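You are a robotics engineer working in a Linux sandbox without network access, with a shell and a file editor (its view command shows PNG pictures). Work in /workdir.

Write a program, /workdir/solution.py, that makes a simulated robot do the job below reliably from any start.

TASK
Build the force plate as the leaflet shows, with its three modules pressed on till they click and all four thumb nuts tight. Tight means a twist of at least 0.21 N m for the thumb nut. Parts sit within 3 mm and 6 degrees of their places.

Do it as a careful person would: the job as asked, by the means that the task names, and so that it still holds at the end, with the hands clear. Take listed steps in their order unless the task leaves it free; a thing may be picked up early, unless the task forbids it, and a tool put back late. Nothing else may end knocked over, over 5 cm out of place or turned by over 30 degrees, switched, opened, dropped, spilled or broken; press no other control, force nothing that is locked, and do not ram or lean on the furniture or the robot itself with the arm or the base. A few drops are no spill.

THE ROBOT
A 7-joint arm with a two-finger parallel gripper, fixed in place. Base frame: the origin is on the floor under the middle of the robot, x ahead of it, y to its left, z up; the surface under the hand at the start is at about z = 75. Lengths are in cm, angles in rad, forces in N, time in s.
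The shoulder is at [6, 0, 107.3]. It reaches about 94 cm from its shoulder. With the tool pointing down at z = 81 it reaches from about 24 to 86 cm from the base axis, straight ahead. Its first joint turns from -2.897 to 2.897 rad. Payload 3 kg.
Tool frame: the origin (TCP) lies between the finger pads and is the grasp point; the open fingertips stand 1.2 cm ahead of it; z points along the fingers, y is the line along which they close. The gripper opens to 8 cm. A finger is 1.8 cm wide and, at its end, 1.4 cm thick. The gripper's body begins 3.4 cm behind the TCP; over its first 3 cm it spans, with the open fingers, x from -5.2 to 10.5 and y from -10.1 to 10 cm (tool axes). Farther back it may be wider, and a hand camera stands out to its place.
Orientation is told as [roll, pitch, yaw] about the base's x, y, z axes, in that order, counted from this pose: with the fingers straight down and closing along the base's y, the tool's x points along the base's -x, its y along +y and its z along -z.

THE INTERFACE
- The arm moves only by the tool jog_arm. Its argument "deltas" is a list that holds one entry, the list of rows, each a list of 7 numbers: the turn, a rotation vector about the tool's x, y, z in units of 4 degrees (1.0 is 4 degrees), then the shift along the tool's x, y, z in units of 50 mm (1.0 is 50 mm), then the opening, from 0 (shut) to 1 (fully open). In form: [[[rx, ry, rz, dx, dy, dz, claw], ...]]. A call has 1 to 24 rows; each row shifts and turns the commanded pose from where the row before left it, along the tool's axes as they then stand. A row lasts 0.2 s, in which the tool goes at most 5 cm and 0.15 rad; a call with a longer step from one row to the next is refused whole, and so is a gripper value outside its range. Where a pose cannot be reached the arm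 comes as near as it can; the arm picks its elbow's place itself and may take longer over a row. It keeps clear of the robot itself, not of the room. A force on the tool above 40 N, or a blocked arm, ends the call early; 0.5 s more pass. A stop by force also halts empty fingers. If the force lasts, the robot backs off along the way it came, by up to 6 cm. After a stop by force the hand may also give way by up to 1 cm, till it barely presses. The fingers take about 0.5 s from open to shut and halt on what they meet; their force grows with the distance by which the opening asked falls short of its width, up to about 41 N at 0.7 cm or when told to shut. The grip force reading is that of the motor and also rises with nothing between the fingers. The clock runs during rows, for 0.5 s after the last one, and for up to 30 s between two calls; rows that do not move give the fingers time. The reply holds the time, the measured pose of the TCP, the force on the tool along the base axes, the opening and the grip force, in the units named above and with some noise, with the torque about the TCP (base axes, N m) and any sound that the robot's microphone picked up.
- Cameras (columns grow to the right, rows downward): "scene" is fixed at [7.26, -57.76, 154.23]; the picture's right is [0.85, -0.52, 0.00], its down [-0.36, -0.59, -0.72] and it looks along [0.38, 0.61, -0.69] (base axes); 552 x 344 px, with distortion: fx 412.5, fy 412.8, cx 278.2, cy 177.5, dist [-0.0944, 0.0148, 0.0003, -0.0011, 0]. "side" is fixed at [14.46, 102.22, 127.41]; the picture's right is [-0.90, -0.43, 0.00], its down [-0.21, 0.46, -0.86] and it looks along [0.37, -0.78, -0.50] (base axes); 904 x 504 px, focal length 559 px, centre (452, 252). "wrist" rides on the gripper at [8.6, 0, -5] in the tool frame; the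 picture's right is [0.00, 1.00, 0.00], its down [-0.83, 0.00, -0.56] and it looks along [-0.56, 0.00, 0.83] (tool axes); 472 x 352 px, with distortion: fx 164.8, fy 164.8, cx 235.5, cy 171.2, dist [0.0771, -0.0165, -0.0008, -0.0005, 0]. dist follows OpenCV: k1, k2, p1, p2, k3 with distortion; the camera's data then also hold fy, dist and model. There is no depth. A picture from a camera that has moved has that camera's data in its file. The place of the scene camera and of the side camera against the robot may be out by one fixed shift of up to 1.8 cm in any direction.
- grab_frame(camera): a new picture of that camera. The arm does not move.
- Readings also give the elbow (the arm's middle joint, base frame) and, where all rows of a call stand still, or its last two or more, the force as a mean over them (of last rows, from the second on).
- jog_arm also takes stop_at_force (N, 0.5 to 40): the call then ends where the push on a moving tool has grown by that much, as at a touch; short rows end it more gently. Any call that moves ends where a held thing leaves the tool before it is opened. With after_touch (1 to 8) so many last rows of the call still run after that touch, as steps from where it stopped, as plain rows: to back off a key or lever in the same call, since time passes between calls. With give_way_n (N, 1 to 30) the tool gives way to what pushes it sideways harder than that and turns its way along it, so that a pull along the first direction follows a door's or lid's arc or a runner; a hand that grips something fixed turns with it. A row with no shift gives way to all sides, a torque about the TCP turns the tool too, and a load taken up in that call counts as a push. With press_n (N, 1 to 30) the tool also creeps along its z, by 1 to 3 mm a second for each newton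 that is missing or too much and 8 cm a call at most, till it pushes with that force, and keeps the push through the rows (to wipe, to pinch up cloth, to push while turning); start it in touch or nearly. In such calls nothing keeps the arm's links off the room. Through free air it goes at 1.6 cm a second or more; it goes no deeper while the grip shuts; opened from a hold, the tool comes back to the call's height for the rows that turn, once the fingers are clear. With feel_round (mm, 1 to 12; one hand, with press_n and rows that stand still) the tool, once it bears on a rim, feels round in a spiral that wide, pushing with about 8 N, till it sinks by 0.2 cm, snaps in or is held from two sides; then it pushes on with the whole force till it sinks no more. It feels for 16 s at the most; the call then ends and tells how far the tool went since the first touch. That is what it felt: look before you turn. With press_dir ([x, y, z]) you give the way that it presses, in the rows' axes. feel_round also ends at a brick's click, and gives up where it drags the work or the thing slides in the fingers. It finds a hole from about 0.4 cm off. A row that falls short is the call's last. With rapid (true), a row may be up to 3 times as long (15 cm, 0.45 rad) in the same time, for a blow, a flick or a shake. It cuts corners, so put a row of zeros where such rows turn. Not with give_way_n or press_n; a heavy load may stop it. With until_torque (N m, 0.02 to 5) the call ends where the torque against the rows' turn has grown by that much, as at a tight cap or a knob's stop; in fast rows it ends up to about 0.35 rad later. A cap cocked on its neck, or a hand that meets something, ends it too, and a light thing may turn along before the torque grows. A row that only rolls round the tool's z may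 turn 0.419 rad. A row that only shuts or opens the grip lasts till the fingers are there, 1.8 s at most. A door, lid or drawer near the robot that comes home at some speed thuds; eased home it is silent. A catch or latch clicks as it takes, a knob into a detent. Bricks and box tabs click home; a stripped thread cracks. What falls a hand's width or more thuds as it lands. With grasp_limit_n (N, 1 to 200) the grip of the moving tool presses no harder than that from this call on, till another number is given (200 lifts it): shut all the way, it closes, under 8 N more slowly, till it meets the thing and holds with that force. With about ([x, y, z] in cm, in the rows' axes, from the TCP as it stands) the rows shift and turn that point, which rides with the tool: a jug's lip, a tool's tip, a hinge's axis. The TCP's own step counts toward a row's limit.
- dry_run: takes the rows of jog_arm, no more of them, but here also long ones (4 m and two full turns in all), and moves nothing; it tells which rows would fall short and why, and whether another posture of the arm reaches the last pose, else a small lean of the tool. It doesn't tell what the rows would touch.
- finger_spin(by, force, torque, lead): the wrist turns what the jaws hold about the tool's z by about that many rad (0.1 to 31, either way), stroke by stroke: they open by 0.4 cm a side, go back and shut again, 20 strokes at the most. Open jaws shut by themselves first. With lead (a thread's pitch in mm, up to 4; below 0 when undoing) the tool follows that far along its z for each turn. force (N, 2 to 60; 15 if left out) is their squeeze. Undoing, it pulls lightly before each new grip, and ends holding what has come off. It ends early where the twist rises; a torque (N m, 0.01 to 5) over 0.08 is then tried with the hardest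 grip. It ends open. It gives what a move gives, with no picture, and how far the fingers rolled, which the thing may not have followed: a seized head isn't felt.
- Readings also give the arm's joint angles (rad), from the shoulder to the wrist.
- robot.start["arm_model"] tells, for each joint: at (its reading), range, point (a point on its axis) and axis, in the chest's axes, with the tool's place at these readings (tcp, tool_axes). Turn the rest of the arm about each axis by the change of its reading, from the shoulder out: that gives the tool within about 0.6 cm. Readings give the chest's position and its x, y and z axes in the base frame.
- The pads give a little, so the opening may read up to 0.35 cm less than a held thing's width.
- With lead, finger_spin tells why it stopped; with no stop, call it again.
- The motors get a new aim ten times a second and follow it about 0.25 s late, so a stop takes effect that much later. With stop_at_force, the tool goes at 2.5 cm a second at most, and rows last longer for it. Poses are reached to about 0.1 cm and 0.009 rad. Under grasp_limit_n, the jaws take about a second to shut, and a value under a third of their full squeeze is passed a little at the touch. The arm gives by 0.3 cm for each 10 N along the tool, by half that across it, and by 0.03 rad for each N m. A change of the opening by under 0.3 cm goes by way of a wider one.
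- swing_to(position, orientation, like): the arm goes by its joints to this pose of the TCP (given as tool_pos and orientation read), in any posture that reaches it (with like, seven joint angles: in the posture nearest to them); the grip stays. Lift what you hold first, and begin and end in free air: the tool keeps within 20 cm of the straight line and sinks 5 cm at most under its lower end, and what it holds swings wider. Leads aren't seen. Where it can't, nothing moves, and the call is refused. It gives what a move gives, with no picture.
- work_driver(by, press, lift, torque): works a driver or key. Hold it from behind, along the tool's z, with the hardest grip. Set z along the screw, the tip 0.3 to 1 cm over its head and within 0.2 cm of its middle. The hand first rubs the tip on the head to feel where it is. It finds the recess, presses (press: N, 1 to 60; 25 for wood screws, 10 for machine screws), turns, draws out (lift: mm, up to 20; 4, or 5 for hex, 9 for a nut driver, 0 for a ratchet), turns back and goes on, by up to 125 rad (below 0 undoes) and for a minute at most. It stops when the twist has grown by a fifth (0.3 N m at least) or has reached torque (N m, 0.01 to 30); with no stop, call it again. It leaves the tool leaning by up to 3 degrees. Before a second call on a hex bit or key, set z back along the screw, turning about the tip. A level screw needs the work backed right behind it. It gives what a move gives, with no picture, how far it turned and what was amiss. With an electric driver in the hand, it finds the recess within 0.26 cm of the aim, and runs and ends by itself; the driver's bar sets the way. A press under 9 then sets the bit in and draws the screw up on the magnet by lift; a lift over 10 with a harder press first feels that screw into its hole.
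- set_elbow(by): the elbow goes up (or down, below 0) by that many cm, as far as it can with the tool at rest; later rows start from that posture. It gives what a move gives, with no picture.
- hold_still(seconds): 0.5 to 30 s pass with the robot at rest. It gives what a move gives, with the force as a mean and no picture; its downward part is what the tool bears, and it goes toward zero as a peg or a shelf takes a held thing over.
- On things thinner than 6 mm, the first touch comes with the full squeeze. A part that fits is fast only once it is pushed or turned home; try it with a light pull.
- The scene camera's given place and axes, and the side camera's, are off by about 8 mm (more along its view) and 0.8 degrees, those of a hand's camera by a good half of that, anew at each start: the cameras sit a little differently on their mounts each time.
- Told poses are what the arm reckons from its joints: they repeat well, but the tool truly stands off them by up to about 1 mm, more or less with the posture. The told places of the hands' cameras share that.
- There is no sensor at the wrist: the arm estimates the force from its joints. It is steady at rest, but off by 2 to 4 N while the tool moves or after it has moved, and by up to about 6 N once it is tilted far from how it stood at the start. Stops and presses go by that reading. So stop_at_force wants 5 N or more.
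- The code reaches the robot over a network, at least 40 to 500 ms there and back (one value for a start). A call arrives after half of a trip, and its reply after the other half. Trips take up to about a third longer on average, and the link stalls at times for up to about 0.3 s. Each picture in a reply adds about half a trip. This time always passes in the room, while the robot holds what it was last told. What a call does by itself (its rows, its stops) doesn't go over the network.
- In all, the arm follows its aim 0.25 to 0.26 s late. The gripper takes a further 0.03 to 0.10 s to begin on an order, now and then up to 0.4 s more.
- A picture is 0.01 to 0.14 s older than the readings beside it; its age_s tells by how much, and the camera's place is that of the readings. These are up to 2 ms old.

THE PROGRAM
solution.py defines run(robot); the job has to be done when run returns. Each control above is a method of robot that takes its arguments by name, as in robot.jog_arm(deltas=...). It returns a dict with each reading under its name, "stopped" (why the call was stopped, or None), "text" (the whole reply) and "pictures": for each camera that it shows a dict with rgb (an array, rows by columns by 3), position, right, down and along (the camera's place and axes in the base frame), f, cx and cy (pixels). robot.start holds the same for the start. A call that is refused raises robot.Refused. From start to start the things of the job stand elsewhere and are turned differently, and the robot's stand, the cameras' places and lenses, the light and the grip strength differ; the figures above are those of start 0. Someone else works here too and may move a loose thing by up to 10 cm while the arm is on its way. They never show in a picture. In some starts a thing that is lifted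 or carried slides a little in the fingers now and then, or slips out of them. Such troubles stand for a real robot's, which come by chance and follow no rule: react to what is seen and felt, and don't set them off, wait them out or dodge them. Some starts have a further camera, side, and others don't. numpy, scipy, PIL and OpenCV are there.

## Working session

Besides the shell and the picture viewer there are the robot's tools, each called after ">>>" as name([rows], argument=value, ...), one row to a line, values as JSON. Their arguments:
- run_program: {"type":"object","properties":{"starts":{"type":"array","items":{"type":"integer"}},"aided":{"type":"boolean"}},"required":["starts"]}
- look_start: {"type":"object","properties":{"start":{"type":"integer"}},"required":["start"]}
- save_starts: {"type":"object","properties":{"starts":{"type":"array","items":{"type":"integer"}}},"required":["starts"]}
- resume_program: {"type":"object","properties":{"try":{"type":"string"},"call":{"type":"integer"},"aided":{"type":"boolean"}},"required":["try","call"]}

Start 0 reads:
time_s: 0.0
tool_pos: [42.16, 23.99, 103.25]
orientation: [0.0, 0.0, 0.0]
contact_force: [0.0, 0.0, 0.0]
torque: [0.0, 0.0, 0.0]
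finger_gap: 8.0
grip_force: 0.0
joint angles: [0.56, -0.295, 0.026, 2.496, 0.009, 0.941, 0.579]
elbow: [4.8, -0.49, 139.9]
chest position: [-0.01, 0.02, 107.3]
chest axes: [[1.0, -0.0002, 0.0], [0.0002, 1.0, 0.0], [0.0, 0.0, 1.0]]
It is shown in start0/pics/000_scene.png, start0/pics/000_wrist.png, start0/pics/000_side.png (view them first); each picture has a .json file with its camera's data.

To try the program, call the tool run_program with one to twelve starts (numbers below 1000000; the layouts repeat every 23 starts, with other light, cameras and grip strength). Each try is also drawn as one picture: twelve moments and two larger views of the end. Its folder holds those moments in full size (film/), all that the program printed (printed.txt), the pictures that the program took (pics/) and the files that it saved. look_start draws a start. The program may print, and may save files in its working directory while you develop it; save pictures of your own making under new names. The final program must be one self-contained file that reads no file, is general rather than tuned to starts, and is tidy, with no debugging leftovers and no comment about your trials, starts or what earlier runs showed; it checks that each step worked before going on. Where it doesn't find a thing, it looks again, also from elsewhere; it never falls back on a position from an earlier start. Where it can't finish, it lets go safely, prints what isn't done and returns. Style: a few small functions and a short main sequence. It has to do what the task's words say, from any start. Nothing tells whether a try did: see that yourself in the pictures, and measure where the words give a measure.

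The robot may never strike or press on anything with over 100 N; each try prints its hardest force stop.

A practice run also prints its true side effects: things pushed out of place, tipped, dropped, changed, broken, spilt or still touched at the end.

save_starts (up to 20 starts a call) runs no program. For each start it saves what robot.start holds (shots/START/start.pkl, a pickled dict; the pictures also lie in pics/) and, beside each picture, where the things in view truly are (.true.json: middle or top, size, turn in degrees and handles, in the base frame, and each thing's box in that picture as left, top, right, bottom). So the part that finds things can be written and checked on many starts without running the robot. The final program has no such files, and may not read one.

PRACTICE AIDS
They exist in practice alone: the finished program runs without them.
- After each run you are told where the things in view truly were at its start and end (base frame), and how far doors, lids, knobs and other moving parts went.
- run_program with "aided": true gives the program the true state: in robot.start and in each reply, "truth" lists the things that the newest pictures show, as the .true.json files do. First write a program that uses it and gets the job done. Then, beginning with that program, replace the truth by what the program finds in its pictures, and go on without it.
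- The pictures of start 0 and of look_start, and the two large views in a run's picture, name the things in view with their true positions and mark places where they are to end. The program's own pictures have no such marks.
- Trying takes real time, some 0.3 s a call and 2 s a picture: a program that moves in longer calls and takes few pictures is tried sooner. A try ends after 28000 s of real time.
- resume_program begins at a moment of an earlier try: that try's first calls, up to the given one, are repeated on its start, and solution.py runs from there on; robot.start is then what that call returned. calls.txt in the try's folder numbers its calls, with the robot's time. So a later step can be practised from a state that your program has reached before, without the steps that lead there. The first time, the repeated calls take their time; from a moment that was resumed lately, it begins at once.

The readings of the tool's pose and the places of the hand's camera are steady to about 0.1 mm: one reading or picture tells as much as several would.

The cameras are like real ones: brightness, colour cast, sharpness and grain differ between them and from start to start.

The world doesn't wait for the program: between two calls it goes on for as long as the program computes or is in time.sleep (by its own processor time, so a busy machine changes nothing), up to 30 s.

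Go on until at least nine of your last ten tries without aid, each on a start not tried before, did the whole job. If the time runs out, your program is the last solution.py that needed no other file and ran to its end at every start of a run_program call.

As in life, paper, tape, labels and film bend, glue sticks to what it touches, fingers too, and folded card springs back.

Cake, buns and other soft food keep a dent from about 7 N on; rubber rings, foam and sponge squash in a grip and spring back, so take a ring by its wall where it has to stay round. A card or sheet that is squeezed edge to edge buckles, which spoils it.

```bash
cd /workdir; ls -laR . | head -50; for f in start0/pics/*.json; do echo $f; cat $f; echo; done; nproc; free -g; python3 -c "import cv2, scipy, numpy; print(cv2.__version__, scipy.__version__, numpy.__version__)"
```

```text
.:
total 16
drwxr-xr-x  4 agent agent 4096 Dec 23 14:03 .
drwxr-xr-x 22 root  root  4096 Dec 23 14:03 ..
drwxr-xr-x  2 agent agent 4096 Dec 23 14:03 pics
drwxr-xr-x  3 agent agent 4096 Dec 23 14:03 start0

./pics:
total 8
drwxr-xr-x 2 agent agent 4096 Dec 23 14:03 .
drwxr-xr-x 4 agent agent 4096 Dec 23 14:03 ..

./start0:
total 12
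drwxr-xr-x 3 agent agent 4096 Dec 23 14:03 .
drwxr-xr-x 4 agent agent 4096 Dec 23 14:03 ..
drwxr-xr-x 2 agent agent 4096 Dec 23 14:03 pics

./start0/pics:
total 1212
drwxr-xr-x 2 agent agent   4096 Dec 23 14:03 .
drwxr-xr-x 3 agent agent   4096 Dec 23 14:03 ..
-rw-r--r-- 1 agent agent    274 Jan  1  1970 000_scene.json
-rw-r--r-- 1 agent agent 295071 Jan  1  1970 000_scene.png
-rw-r--r-- 1 agent agent    197 Jan  1  1970 000_side.json
-rw-r--r-- 1 agent agent 672578 Jan  1  1970 000_side.png
-rw-r--r-- 1 agent agent    269 Jan  1  1970 000_wrist.json
-rw-r--r-- 1 agent agent 243501 Jan  1  1970 000_wrist.png
start0/pics/000_scene.json
{"position": [7.26, -57.76, 154.23], "right": [0.8525, -0.5226, 0.0], "down": [-0.3631, -0.5922, -0.7193], "along": [0.376, 0.6133, -0.6947], "f": 412.5, "cx": 278.2, "cy": 177.5, "fy": 412.8, "dist": [-0.0944, 0.0148, 0.0003, -0.0011, 0], "model": "radial", "age_s": 0.131}
start0/pics/000_side.json
{"position": [14.46, 102.22, 127.41], "right": [-0.9047, -0.4261, 0.0], "down": [-0.2146, 0.4555, -0.864], "along": [0.3681, -0.7816, -0.5035], "f": 558.9, "cx": 452.0, "cy": 252.0, "age_s": 0.115}
start0/pics/000_wrist.json
{"position": [33.52, 24.01, 108.35], "right": [0.0002, 1.0, 0.0002], "down": [0.828, -0.0003, 0.5607], "along": [0.5607, -0.0, -0.828], "f": 164.8, "cx": 235.5, "cy": 171.2, "fy": 164.8, "dist": [0.0771, -0.0165, -0.0008, -0.0005, 0], "model": "radial", "age_s": 0.105}
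2
               total        used        free      shared  buff/cache   available
Mem:               3           0           3           0           0           3
Swap:              0           0           0
4.12.0 1.16.1 2.3.5
```

View /workdir/start0/pics/000_scene.png

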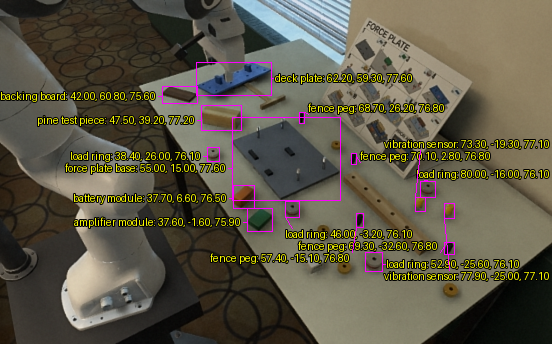

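View /workdir/start0/pics/000_wrist.png

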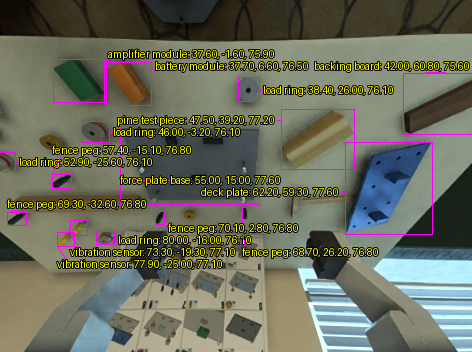

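View /workdir/start0/pics/000_side.png

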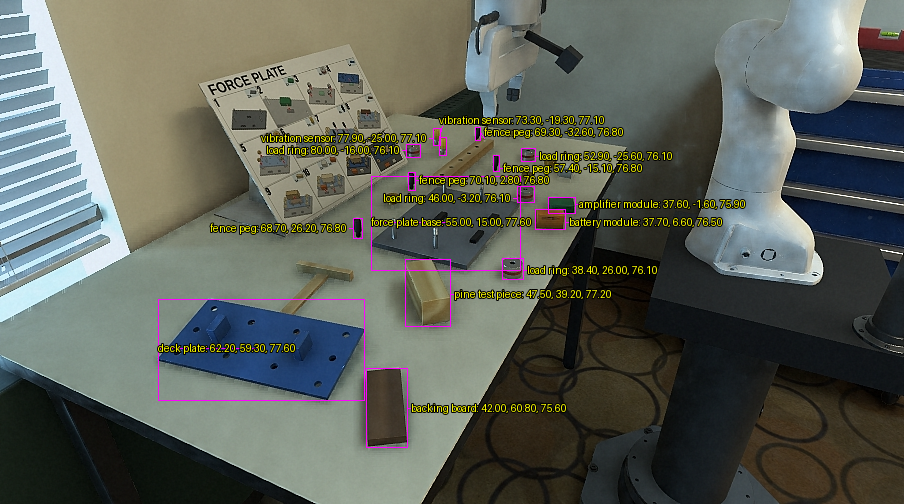

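>>> save_starts(starts=[0,1,2,3,4,5,6,7,8,9,10,11,12,13,14,15,16,17,18,19])

```text
shots/0: start.pkl, pics/000_scene.true.json, pics/000_wrist.true.json, pics/000_side.true.json
shots/1: start.pkl, pics/000_scene.true.json, pics/000_wrist.true.json, pics/000_side.true.json
shots/2: start.pkl, pics/000_scene.true.json, pics/000_wrist.true.json, pics/000_side.true.json
shots/3: start.pkl, pics/000_scene.true.json, pics/000_wrist.true.json, pics/000_side.true.json
shots/4: start.pkl, pics/000_scene.true.json, pics/000_wrist.true.json, pics/000_side.true.json
shots/5: start.pkl, pics/000_scene.true.json, pics/000_wrist.true.json, pics/000_side.true.json
shots/6: start.pkl, pics/000_scene.true.json, pics/000_wrist.true.json, pics/000_side.true.json
shots/7: start.pkl, pics/000_scene.true.json, pics/000_wrist.true.json, pics/000_side.true.json
shots/8: start.pkl, pics/000_scene.true.json, pics/000_wrist.true.json, pics/000_side.true.json
shots/9: start.pkl, pics/000_scene.true.json, pics/000_wrist.true.json, pics/000_side.true.json
shots/10: start.pkl, pics/000_scene.true.json, pics/000_wrist.true.json, pics/000_side.true.json
shots/11: start.pkl, pics/000_scene.true.json, pics/000_wrist.true.json, pics/000_side.true.json
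shots/12: start.pkl, pics/000_scene.true.json, pics/000_wrist.true.json, pics/000_side.true.json
shots/13: start.pkl, pics/000_scene.true.json, pics/000_wrist.true.json, pics/000_side.true.json
shots/14: start.pkl, pics/000_scene.true.json, pics/000_wrist.true.json, pics/000_side.true.json
shots/15: start.pkl, pics/000_scene.true.json, pics/000_wrist.true.json, pics/000_side.true.json
shots/16: start.pkl, pics/000_scene.true.json, pics/000_wrist.true.json, pics/000_side.true.json
shots/17: start.pkl, pics/000_scene.true.json, pics/000_wrist.true.json, pics/000_side.true.json
shots/18: start.pkl, pics/000_scene.true.json, pics/000_wrist.true.json, pics/000_side.true.json
shots/19: start.pkl, pics/000_scene.true.json, pics/000_wrist.true.json, pics/000_side.true.json
```

>>> save_starts(starts=[20,21,22,23,24,25,46])

```text
shots/20: start.pkl, pics/000_scene.true.json, pics/000_wrist.true.json, pics/000_side.true.json
shots/21: start.pkl, pics/000_scene.true.json, pics/000_wrist.true.json, pics/000_side.true.json
shots/22: start.pkl, pics/000_scene.true.json, pics/000_wrist.true.json, pics/000_side.true.json
shots/23: start.pkl, pics/000_scene.true.json, pics/000_wrist.true.json, pics/000_side.true.json
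shots/24: start.pkl, pics/000_scene.true.json, pics/000_wrist.true.json, pics/000_side.true.json
shots/25: start.pkl, pics/000_scene.true.json, pics/000_wrist.true.json, pics/000_side.true.json
shots/46: start.pkl, pics/000_scene.true.json, pics/000_wrist.true.json, pics/000_side.true.json
```

```bash
cd /workdir; ls shots/0 shots/0/pics; cat shots/0/pics/000_side.true.json; echo; python3 -c "
import pickle
d=pickle.load(open('shots/0/start.pkl','rb'))
for k,v in d.items():
    if k=='pictures':
        for c,p in v.items(): print(c,{a:(b if a!='rgb' else b.shape) for a,b in p.items()})
    else: print(k,repr(v))
"
```

```text
shots/0:
pics
start.pkl

shots/0/pics:
000_scene.json
000_scene.png
000_scene.true.json
000_side.json
000_side.png
000_side.true.json
000_wrist.json
000_wrist.png
000_wrist.true.json
{"time_s": 0.0, "things": [{"name": "force plate base", "centre": [55.0, 15.0, 77.6], "size": [27.0, 19.0, 5.2], "yaw": -90.0, "tilt": 0, "foot_top_z": [75.0, 80.2], "box": [371, 176, 520, 270]}, {"name": "load ring", "centre": [38.4, 26.0, 76.1], "size": [3.4, 3.4, 2.2], "yaw": 18.0, "tilt": 0, "foot_top_z": [75.0, 77.2], "box": [502, 258, 523, 279]}, {"name": "load ring", "centre": [80.0, -16.0, 76.1], "size": [3.4, 3.4, 2.2], "yaw": -154.0, "tilt": 0, "foot_top_z": [75.0, 77.2], "box": [406, 144, 420, 157]}, {"name": "load ring", "centre": [52.9, -25.6, 76.1], "size": [3.4, 3.4, 2.2], "yaw": 19.0, "tilt": 0, "foot_top_z": [75.0, 77.2], "box": [521, 148, 535, 161]}, {"name": "load ring", "centre": [46.0, -3.2, 76.1], "size": [3.4, 3.4, 2.2], "yaw": 159.0, "tilt": 0, "foot_top_z": [75.0, 77.2], "box": [517, 186, 534, 202]}, {"name": "deck plate", "centre": [62.2, 59.3, 77.6], "size": [25.0, 11.6, 3.2], "yaw": -171.0, "tilt": 10, "foot_top_z": [75.0, 80.2], "box": [158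, 299, 364, 400]}, {"name": "fence peg", "centre": [69.3, -32.6, 76.8], "size": [1.4, 1.4, 3.7], "yaw": -155.0, "tilt": 0, "foot_top_z": [75.0, 78.7], "box": [475, 127, 480, 140]}, {"name": "fence peg", "centre": [57.4, -15.1, 76.8], "size": [1.4, 1.4, 3.7], "yaw": -173.0, "tilt": 0, "foot_top_z": [75.0, 78.7], "box": [493, 155, 499, 171]}, {"name": "fence peg", "centre": [68.7, 26.2, 76.8], "size": [1.4, 1.4, 3.7], "yaw": 63.0, "tilt": 0, "foot_top_z": [75.0, 78.7], "box": [353, 218, 362, 238]}, {"name": "fence peg", "centre": [70.1, 2.8, 76.8], "size": [1.4, 1.4, 3.7], "yaw": 33.0, "tilt": 0, "foot_top_z": [75.0, 78.7], "box": [408, 172, 415, 190]}, {"name": "vibration sensor", "centre": [73.3, -19.3, 77.1], "size": [1.9, 1.9, 4.2], "yaw": -149.0, "tilt": 0, "foot_top_z": [75.0, 79.2], "box": [439, 137, 446, 155]}, {"name": "vibration sensor", "centre": [77.9, -25.0, 77.1], "size": [1.9, 1.9, 4.2], "yaw": -26.0, "tilt": 0, "foot_top_z": [75.0, 79.2], "box": [433, 128, 440, 145]}, {"name": "backing board", "centre": [42.0, 60.8, 75.6], "size": [11.2, 4.4, 1.2], "yaw": -57.0, "tilt": 0, "foot_top_z": [75.0, 76.2], "box": [366, 368, 407, 447]}, {"name": "pine test piece", "centre": [47.5, 39.2, 77.2], "size": [11.2, 4.4, 4.4], "yaw": -48.0, "tilt": 0, "foot_top_z": [75.0, 79.4], "box": [405, 259, 450, 326]}, {"name": "amplifier module", "centre": [37.6, -1.6, 75.9], "size": [5.0, 3.6, 1.8], "yaw": 19.0, "tilt": 0, "foot_top_z": [75.0, 76.8], "box": [548, 197, 575, 213]}, {"name": "battery module", "centre": [37.7, 6.6, 76.5], "size": [5.2, 2.6, 3.0], "yaw": 21.0, "tilt": 0, "foot_top_z": [75.0, 78.0], "box": [535, 209, 565, 229]}]}
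stopped None
text 'time_s: 0.0\ntool_pos: [42.16, 23.99, 103.25]\norientation: [0.0, 0.0, 0.0]\ncontact_force: [0.0, 0.0, 0.0]\ntorque: [0.0, 0.0, 0.0]\nfinger_gap: 8.0\ngrip_force: 0.0\njoint angles: [0.56, -0.295, 0.026, 2.496, 0.009, 0.941, 0.579]\nelbow: [4.8, -0.49, 139.9]\nchest position: [-0.01, 0.02, 107.3]\nchest axes: [[1.0, -0.0002, 0.0], [0.0002, 1.0, 0.0], [0.0, 0.0, 1.0]]'
time_s 0.0
tool_pos [42.16, 23.99, 103.25]
orientation [0.0, 0.0, 0.0]
contact_force [0.0, 0.0, 0.0]
torque [0.0, 0.0, 0.0]
finger_gap 8.0
grip_force 0.0
joint angles [0.56, -0.295, 0.026, 2.496, 0.009, 0.941, 0.579]
elbow [4.8, -0.49, 139.9]
chest position [-0.01, 0.02, 107.3]
chest axes [[1.0, -0.0002, 0.0], [0.0002, 1.0, 0.0], [0.0, 0.0, 1.0]]
scene {'position': array([  7.26, -57.76, 154.23]), 'right': array([ 0.8525, -0.5226,  0.    ]), 'down': array([-0.3631, -0.5922, -0.7193]), 'along': array([ 0.376 ,  0.6133, -0.6947]), 'f': 412.5, 'cx': 278.2, 'cy': 177.5, 'fy': 412.8, 'dist': array([-0.0944,  0.0148,  0.0003, -0.0011,  0.    ]), 'model': 'radial', 'age_s': 0.131, 'rgb': (344, 552, 3)}
wrist {'position': array([ 33.52,  24.01, 108.35]), 'right': array([2.e-04, 1.e+00, 2.e-04]), 'down': array([ 8.280e-01, -3.000e-04,  5.607e-01]), 'along': array([ 0.5607, -0.    , -0.828 ]), 'f': 164.8, 'cx': 235.5, 'cy': 171.2, 'fy': 164.8, 'dist': array([ 0.0771, -0.0165, -0.0008, -0.0005,  0.    ]), 'model': 'radial', 'age_s': 0.105, 'rgb': (352, 472, 3)}
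side {'position': array([ 14.46, 102.22, 127.41]), 'right': array([-0.9047, -0.4261,  0.    ]), 'down': array([-0.2146,  0.4555, -0.864 ]), 'along': array([ 0.3681, -0.7816, -0.5035]), 'f': 558.9, 'cx': 452.0, 'cy': 252.0, 'age_s': 0.115, 'rgb': (504, 904, 3)}
arm_model {'at': [0.56008, -0.29461, 0.02548, 2.49565, 0.00942, 0.94108, 0.5791], 'range': [[-2.86234, 2.86234], [-1.72788, 1.72788], [-2.86234, 2.86234], [0.10472, 3.03687], [-2.86234, 2.86234], [-0.57596, 3.12414], [-3.64774, 2.07694]], 'point': [[6.0, 0.0, 0.0], [6.0, 0.0, 0.0], [-1.78, -4.88, 30.24], [4.8, -0.5, 32.63], [34.79, 19.2, 16.67], [34.79, 19.2, 16.67], [42.15, 24.01, 5.96]], 'axis': [[0.0, 0.0, 1.0], [-0.5312, 0.8472, 0.0], [-0.2461, -0.1543, 0.9569], [-0.5518, 0.834, -0.0074], [0.6762, 0.4421, -0.5893], [-0.5472, 0.837, 0.0001], [-0.0005, -0.0001, -1.0]], 'slides': [False, False, False, False, False, False, False], 'tcp': [42.15, 24.01, -4.04], 'tool_axes': [[-1.0, 0.0, 0.0005], [0.0, 1.0, -0.0001], [-0.0005, -0.0001, -1.0]]}
```

```bash
cd /workdir; python3 -c "
import json,glob
for s in range(26):
    things={}
    for c in ['scene','wrist','side']:
        try: d=json.load(open(f'shots/{s}/pics/000_{c}.true.json'))
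        except Exception as e: print('no',c); continue
        for t in d['things']:
            things[(t['name'],tuple(t['centre']))]=t
    print('START',s,len(things))
    if s<4:
      for k,t in sorted(things.items()):
        print('  ',{a:b for a,b in t.items() if a!='box'})
"
python3 -c "
from PIL import Image
im=Image.open('/workdir/shots/0/pics/000_side.png').crop((180,30,440,240)).resize((1300,1050),Image.LANCZOS); im.save('/tmp/a.png')
"
```

```text
START 0 16
   {'name': 'amplifier module', 'centre': [37.6, -1.6, 75.9], 'size': [5.0, 3.6, 1.8], 'yaw': 19.0, 'tilt': 0, 'foot_top_z': [75.0, 76.8]}
   {'name': 'backing board', 'centre': [42.0, 60.8, 75.6], 'size': [11.2, 4.4, 1.2], 'yaw': -57.0, 'tilt': 0, 'foot_top_z': [75.0, 76.2]}
   {'name': 'battery module', 'centre': [37.7, 6.6, 76.5], 'size': [5.2, 2.6, 3.0], 'yaw': 21.0, 'tilt': 0, 'foot_top_z': [75.0, 78.0]}
   {'name': 'deck plate', 'centre': [62.2, 59.3, 77.6], 'size': [25.0, 11.6, 3.2], 'yaw': -171.0, 'tilt': 10, 'foot_top_z': [75.0, 80.2]}
   {'name': 'fence peg', 'centre': [57.4, -15.1, 76.8], 'size': [1.4, 1.4, 3.7], 'yaw': -173.0, 'tilt': 0, 'foot_top_z': [75.0, 78.7]}
   {'name': 'fence peg', 'centre': [68.7, 26.2, 76.8], 'size': [1.4, 1.4, 3.7], 'yaw': 63.0, 'tilt': 0, 'foot_top_z': [75.0, 78.7]}
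   {'name': 'fence peg', 'centre': [69.3, -32.6, 76.8], 'size': [1.4, 1.4, 3.7], 'yaw': -155.0, 'tilt': 0, 'foot_top_z': [75.0, 78.7]}
   {'name': 'fence peg', 'centre': [70.1, 2.8, 76.8], 'size': [1.4, 1.4, 3.7], 'yaw': 33.0, 'tilt': 0, 'foot_top_z': [75.0, 78.7]}
   {'name': 'force plate base', 'centre': [55.0, 15.0, 77.6], 'size': [27.0, 19.0, 5.2], 'yaw': -90.0, 'tilt': 0, 'foot_top_z': [75.0, 80.2]}
   {'name': 'load ring', 'centre': [38.4, 26.0, 76.1], 'size': [3.4, 3.4, 2.2], 'yaw': 18.0, 'tilt': 0, 'foot_top_z': [75.0, 77.2]}
   {'name': 'load ring', 'centre': [46.0, -3.2, 76.1], 'size': [3.4, 3.4, 2.2], 'yaw': 159.0, 'tilt': 0, 'foot_top_z': [75.0, 77.2]}
   {'name': 'load ring', 'centre': [52.9, -25.6, 76.1], 'size': [3.4, 3.4, 2.2], 'yaw': 19.0, 'tilt': 0, 'foot_top_z': [75.0, 77.2]}
   {'name': 'load ring', 'centre': [80.0, -16.0, 76.1], 'size': [3.4, 3.4, 2.2], 'yaw': -154.0, 'tilt': 0, 'foot_top_z': [75.0, 77.2]}
   {'name': 'pine test piece', 'centre': [47.5, 39.2, 77.2], 'size': [11.2, 4.4, 4.4], 'yaw': -48.0, 'tilt': 0, 'foot_top_z': [75.0, 79.4]}
   {'name': 'vibration sensor', 'centre': [73.3, -19.3, 77.1], 'size': [1.9, 1.9, 4.2], 'yaw': -149.0, 'tilt': 0, 'foot_top_z': [75.0, 79.2]}
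   {'name': 'vibration sensor', 'centre': [77.9, -25.0, 77.1], 'size': [1.9, 1.9, 4.2], 'yaw': -26.0, 'tilt': 0, 'foot_top_z': [75.0, 79.2]}
START 1 16
   {'name': 'amplifier module', 'centre': [56.6, 23.6, 75.9], 'size': [5.0, 3.6, 1.8], 'yaw': -176.0, 'tilt': 0, 'foot_top_z': [75.0, 76.8]}
   {'name': 'backing board', 'centre': [10.8, 53.4, 75.6], 'size': [11.2, 4.4, 1.2], 'yaw': 162.0, 'tilt': 0, 'foot_top_z': [75.0, 76.2]}
   {'name': 'battery module', 'centre': [42.0, 20.4, 76.5], 'size': [5.2, 2.6, 3.0], 'yaw': -72.0, 'tilt': 0, 'foot_top_z': [75.0, 78.0]}
   {'name': 'deck plate', 'centre': [19.2, 74.4, 78.2], 'size': [25.0, 11.6, 3.2], 'yaw': -175.0, 'tilt': 7, 'foot_top_z': [75.0, 81.3]}
   {'name': 'fence peg', 'centre': [57.9, 50.9, 76.8], 'size': [1.4, 1.4, 3.7], 'yaw': -136.0, 'tilt': 0, 'foot_top_z': [75.0, 78.7]}
   {'name': 'fence peg', 'centre': [76.3, 36.7, 76.8], 'size': [1.4, 1.4, 3.7], 'yaw': -76.0, 'tilt': 0, 'foot_top_z': [75.0, 78.7]}
   {'name': 'fence peg', 'centre': [83.8, 27.6, 76.8], 'size': [1.4, 1.4, 3.7], 'yaw': 111.0, 'tilt': 0, 'foot_top_z': [75.0, 78.7]}
   {'name': 'fence peg', 'centre': [88.5, 16.7, 76.8], 'size': [1.4, 1.4, 3.7], 'yaw': -151.0, 'tilt': 0, 'foot_top_z': [75.0, 78.7]}
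   {'name': 'force plate base', 'centre': [42.1, 46.2, 77.6], 'size': [27.0, 19.0, 5.2], 'yaw': -46.0, 'tilt': 0, 'foot_top_z': [75.0, 80.2]}
   {'name': 'load ring', 'centre': [45.6, 14.3, 76.1], 'size': [3.4, 3.4, 2.2], 'yaw': 130.0, 'tilt': 0, 'foot_top_z': [75.0, 77.2]}
   {'name': 'load ring', 'centre': [60.2, 12.4, 76.1], 'size': [3.4, 3.4, 2.2], 'yaw': -44.0, 'tilt': 0, 'foot_top_z': [75.0, 77.2]}
   {'name': 'load ring', 'centre': [64.8, 3.3, 76.1], 'size': [3.4, 3.4, 2.2], 'yaw': 105.0, 'tilt': 0, 'foot_top_z': [75.0, 77.2]}
   {'name': 'load ring', 'centre': [65.1, 21.7, 76.1], 'size': [3.4, 3.4, 2.2], 'yaw': -12.0, 'tilt': 0, 'foot_top_z': [75.0, 77.2]}
   {'name': 'pine test piece', 'centre': [28.5, 37.6, 77.2], 'size': [11.2, 4.4, 4.4], 'yaw': 149.0, 'tilt': 0, 'foot_top_z': [75.0, 79.4]}
   {'name': 'vibration sensor', 'centre': [61.5, 40.7, 77.1], 'size': [1.9, 1.9, 4.2], 'yaw': 16.0, 'tilt': 0, 'foot_top_z': [75.0, 79.2]}
   {'name': 'vibration sensor', 'centre': [68.0, 9.2, 77.1], 'size': [1.9, 1.9, 4.2], 'yaw': -141.0, 'tilt': 0, 'foot_top_z': [75.0, 79.2]}
START 2 16
   {'name': 'amplifier module', 'centre': [57.7, 43.6, 75.9], 'size': [5.0, 3.6, 1.8], 'yaw': -11.0, 'tilt': 0, 'foot_top_z': [75.0, 76.8]}
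   {'name': 'backing board', 'centre': [5.8, 72.4, 75.6], 'size': [11.2, 4.4, 1.2], 'yaw': 39.0, 'tilt': 0, 'foot_top_z': [75.0, 76.2]}
   {'name': 'battery module', 'centre': [61.4, 5.2, 76.5], 'size': [5.2, 2.6, 3.0], 'yaw': 71.0, 'tilt': 0, 'foot_top_z': [75.0, 78.0]}
   {'name': 'deck plate', 'centre': [20.1, 76.7, 77.6], 'size': [25.0, 11.6, 3.2], 'yaw': 164.0, 'tilt': 10, 'foot_top_z': [75.0, 80.2]}
   {'name': 'fence peg', 'centre': [45.6, 22.0, 76.8], 'size': [1.4, 1.4, 3.7], 'yaw': 12.0, 'tilt': 0, 'foot_top_z': [75.0, 78.7]}
   {'name': 'fence peg', 'centre': [48.4, 18.8, 76.8], 'size': [1.4, 1.4, 3.7], 'yaw': -173.0, 'tilt': 0, 'foot_top_z': [75.0, 78.7]}
   {'name': 'fence peg', 'centre': [48.5, 24.6, 76.8], 'size': [1.4, 1.4, 3.7], 'yaw': -2.0, 'tilt': 0, 'foot_top_z': [75.0, 78.7]}
   {'name': 'fence peg', 'centre': [70.9, 6.2, 76.8], 'size': [1.4, 1.4, 3.7], 'yaw': -54.0, 'tilt': 0, 'foot_top_z': [75.0, 78.7]}
   {'name': 'force plate base', 'centre': [37.3, 39.5, 77.6], 'size': [27.0, 19.0, 5.2], 'yaw': 137.0, 'tilt': 0, 'foot_top_z': [75.0, 80.2]}
   {'name': 'load ring', 'centre': [62.7, -10.4, 76.1], 'size': [3.4, 3.4, 2.2], 'yaw': -63.0, 'tilt': 0, 'foot_top_z': [75.0, 77.2]}
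   {'name': 'load ring', 'centre': [63.6, 37.5, 76.1], 'size': [3.4, 3.4, 2.2], 'yaw': -127.0, 'tilt': 0, 'foot_top_z': [75.0, 77.2]}
   {'name': 'load ring', 'centre': [79.6, 27.7, 76.1], 'size': [3.4, 3.4, 2.2], 'yaw': -172.0, 'tilt': 0, 'foot_top_z': [75.0, 77.2]}
   {'name': 'load ring', 'centre': [83.4, 35.5, 76.1], 'size': [3.4, 3.4, 2.2], 'yaw': -152.0, 'tilt': 0, 'foot_top_z': [75.0, 77.2]}
   {'name': 'pine test piece', 'centre': [12.7, 47.5, 77.2], 'size': [11.2, 4.4, 4.4], 'yaw': -7.0, 'tilt': 0, 'foot_top_z': [75.0, 79.4]}
   {'name': 'vibration sensor', 'centre': [54.7, 25.8, 77.1], 'size': [1.9, 1.9, 4.2], 'yaw': 24.0, 'tilt': 0, 'foot_top_z': [75.0, 79.2]}
   {'name': 'vibration sensor', 'centre': [60.6, 12.5, 77.1], 'size': [1.9, 1.9, 4.2], 'yaw': 5.0, 'tilt': 0, 'foot_top_z': [75.0, 79.2]}
START 3 16
   {'name': 'amplifier module', 'centre': [61.4, 23.8, 75.9], 'size': [5.0, 3.6, 1.8], 'yaw': -72.0, 'tilt': 0, 'foot_top_z': [75.0, 76.8]}
   {'name': 'backing board', 'centre': [21.7, 52.5, 75.6], 'size': [11.2, 4.4, 1.2], 'yaw': 143.0, 'tilt': 0, 'foot_top_z': [75.0, 76.2]}
   {'name': 'battery module', 'centre': [78.1, 0.4, 76.5], 'size': [5.2, 2.6, 3.0], 'yaw': 25.0, 'tilt': 0, 'foot_top_z': [75.0, 78.0]}
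   {'name': 'deck plate', 'centre': [23.9, 71.9, 78.0], 'size': [25.0, 11.6, 3.2], 'yaw': -111.0, 'tilt': 6, 'foot_top_z': [75.0, 81.1]}
   {'name': 'fence peg', 'centre': [31.8, 27.2, 76.8], 'size': [1.4, 1.4, 3.7], 'yaw': 57.0, 'tilt': 0, 'foot_top_z': [75.0, 78.7]}
   {'name': 'fence peg', 'centre': [65.0, 47.2, 76.8], 'size': [1.4, 1.4, 3.7], 'yaw': 143.0, 'tilt': 0, 'foot_top_z': [75.0, 78.7]}
   {'name': 'fence peg', 'centre': [67.5, 22.3, 76.8], 'size': [1.4, 1.4, 3.7], 'yaw': -131.0, 'tilt': 0, 'foot_top_z': [75.0, 78.7]}
   {'name': 'fence peg', 'centre': [71.3, 15.1, 76.8], 'size': [1.4, 1.4, 3.7], 'yaw': 155.0, 'tilt': 0, 'foot_top_z': [75.0, 78.7]}
   {'name': 'force plate base', 'centre': [48.5, 43.7, 77.6], 'size': [27.0, 19.0, 5.2], 'yaw': -38.0, 'tilt': 0, 'foot_top_z': [75.0, 80.2]}
   {'name': 'load ring', 'centre': [40.9, 25.3, 76.1], 'size': [3.4, 3.4, 2.2], 'yaw': 77.0, 'tilt': 0, 'foot_top_z': [75.0, 77.2]}
   {'name': 'load ring', 'centre': [46.4, 19.8, 76.1], 'size': [3.4, 3.4, 2.2], 'yaw': -138.0, 'tilt': 0, 'foot_top_z': [75.0, 77.2]}
   {'name': 'load ring', 'centre': [72.3, 7.4, 76.1], 'size': [3.4, 3.4, 2.2], 'yaw': 154.0, 'tilt': 0, 'foot_top_z': [75.0, 77.2]}
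   {'name': 'load ring', 'centre': [85.8, 34.9, 76.1], 'size': [3.4, 3.4, 2.2], 'yaw': -107.0, 'tilt': 0, 'foot_top_z': [75.0, 77.2]}
   {'name': 'pine test piece', 'centre': [9.9, 48.7, 77.2], 'size': [11.2, 4.4, 4.4], 'yaw': -30.0, 'tilt': 0, 'foot_top_z': [75.0, 79.4]}
   {'name': 'vibration sensor', 'centre': [56.8, 4.8, 77.1], 'size': [1.9, 1.9, 4.2], 'yaw': -136.0, 'tilt': 0, 'foot_top_z': [75.0, 79.2]}
   {'name': 'vibration sensor', 'centre': [62.7, 31.0, 77.1], 'size': [1.9, 1.9, 4.2], 'yaw': 97.0, 'tilt': 0, 'foot_top_z': [75.0, 79.2]}
START 4 16
START 5 16
START 6 16
START 7 16
START 8 16
START 9 16
START 10 16
START 11 16
START 12 16
START 13 16
START 14 16
START 15 16
START 16 16
START 17 16
START 18 16
START 19 16
START 20 16
START 21 16
START 22 16
START 23 16
START 24 16
START 25 16
```

View /tmp/a.png

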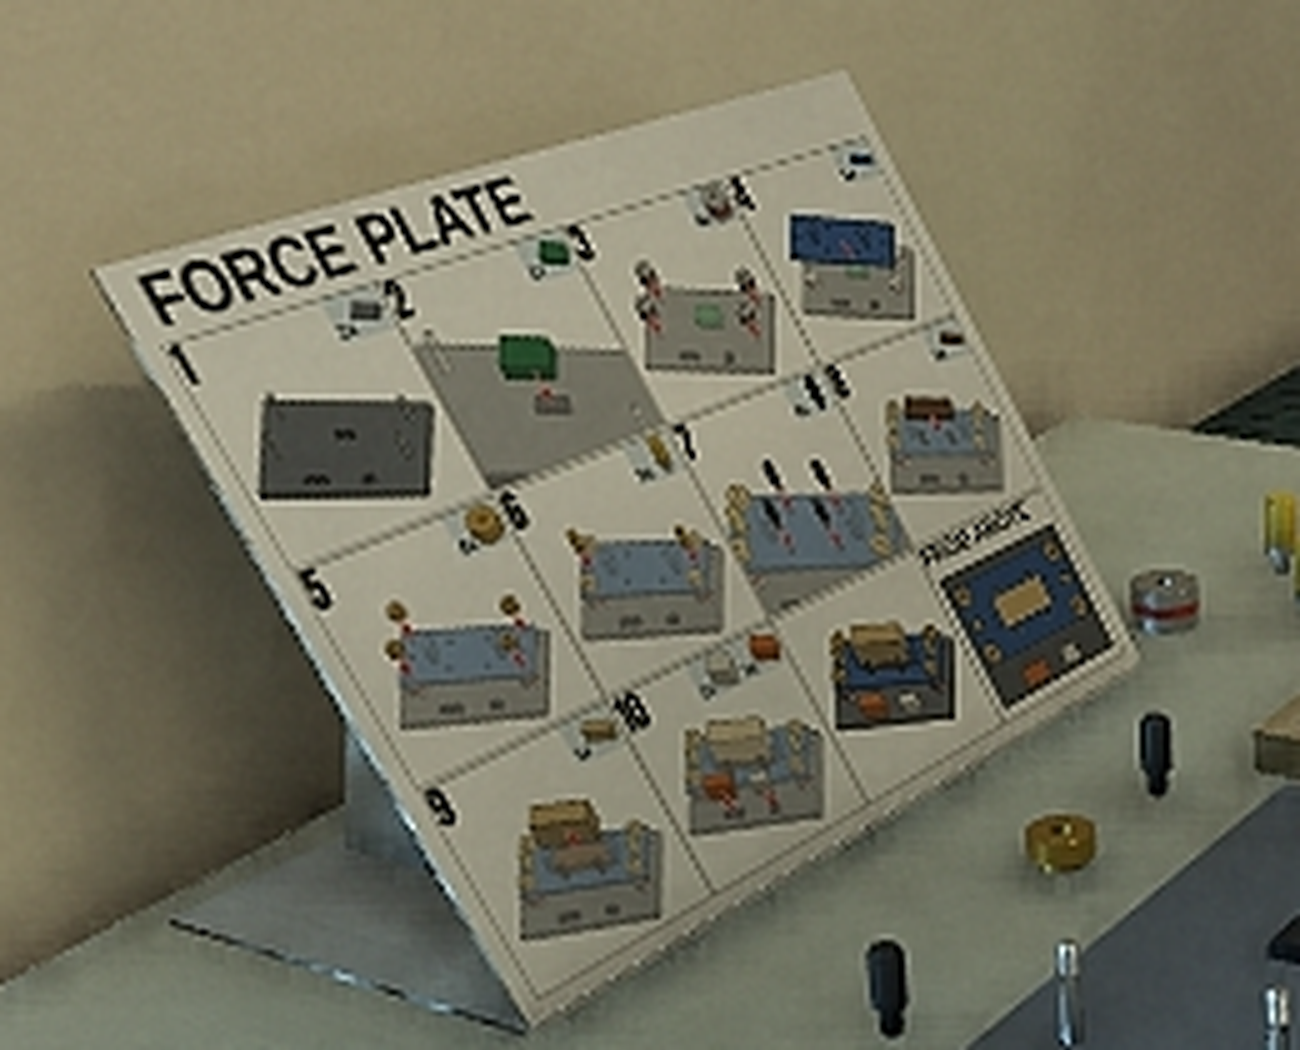

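```bash
cd /workdir; python3 -c "
from PIL import Image
im=Image.open('/workdir/shots/0/pics/000_side.png').crop((140,100,640,460)).resize((1750,1260),Image.LANCZOS); im.save('/tmp/a.png')
W,H=552,344
m=Image.new('RGB',(W*3,H*4))
for i in range(12):
    m.paste(Image.open(f'shots/{i}/pics/000_scene.png'),((i%3)*W,(i//3)*H))
m.save('/tmp/b.png')
"
```

```text
(no output)
```

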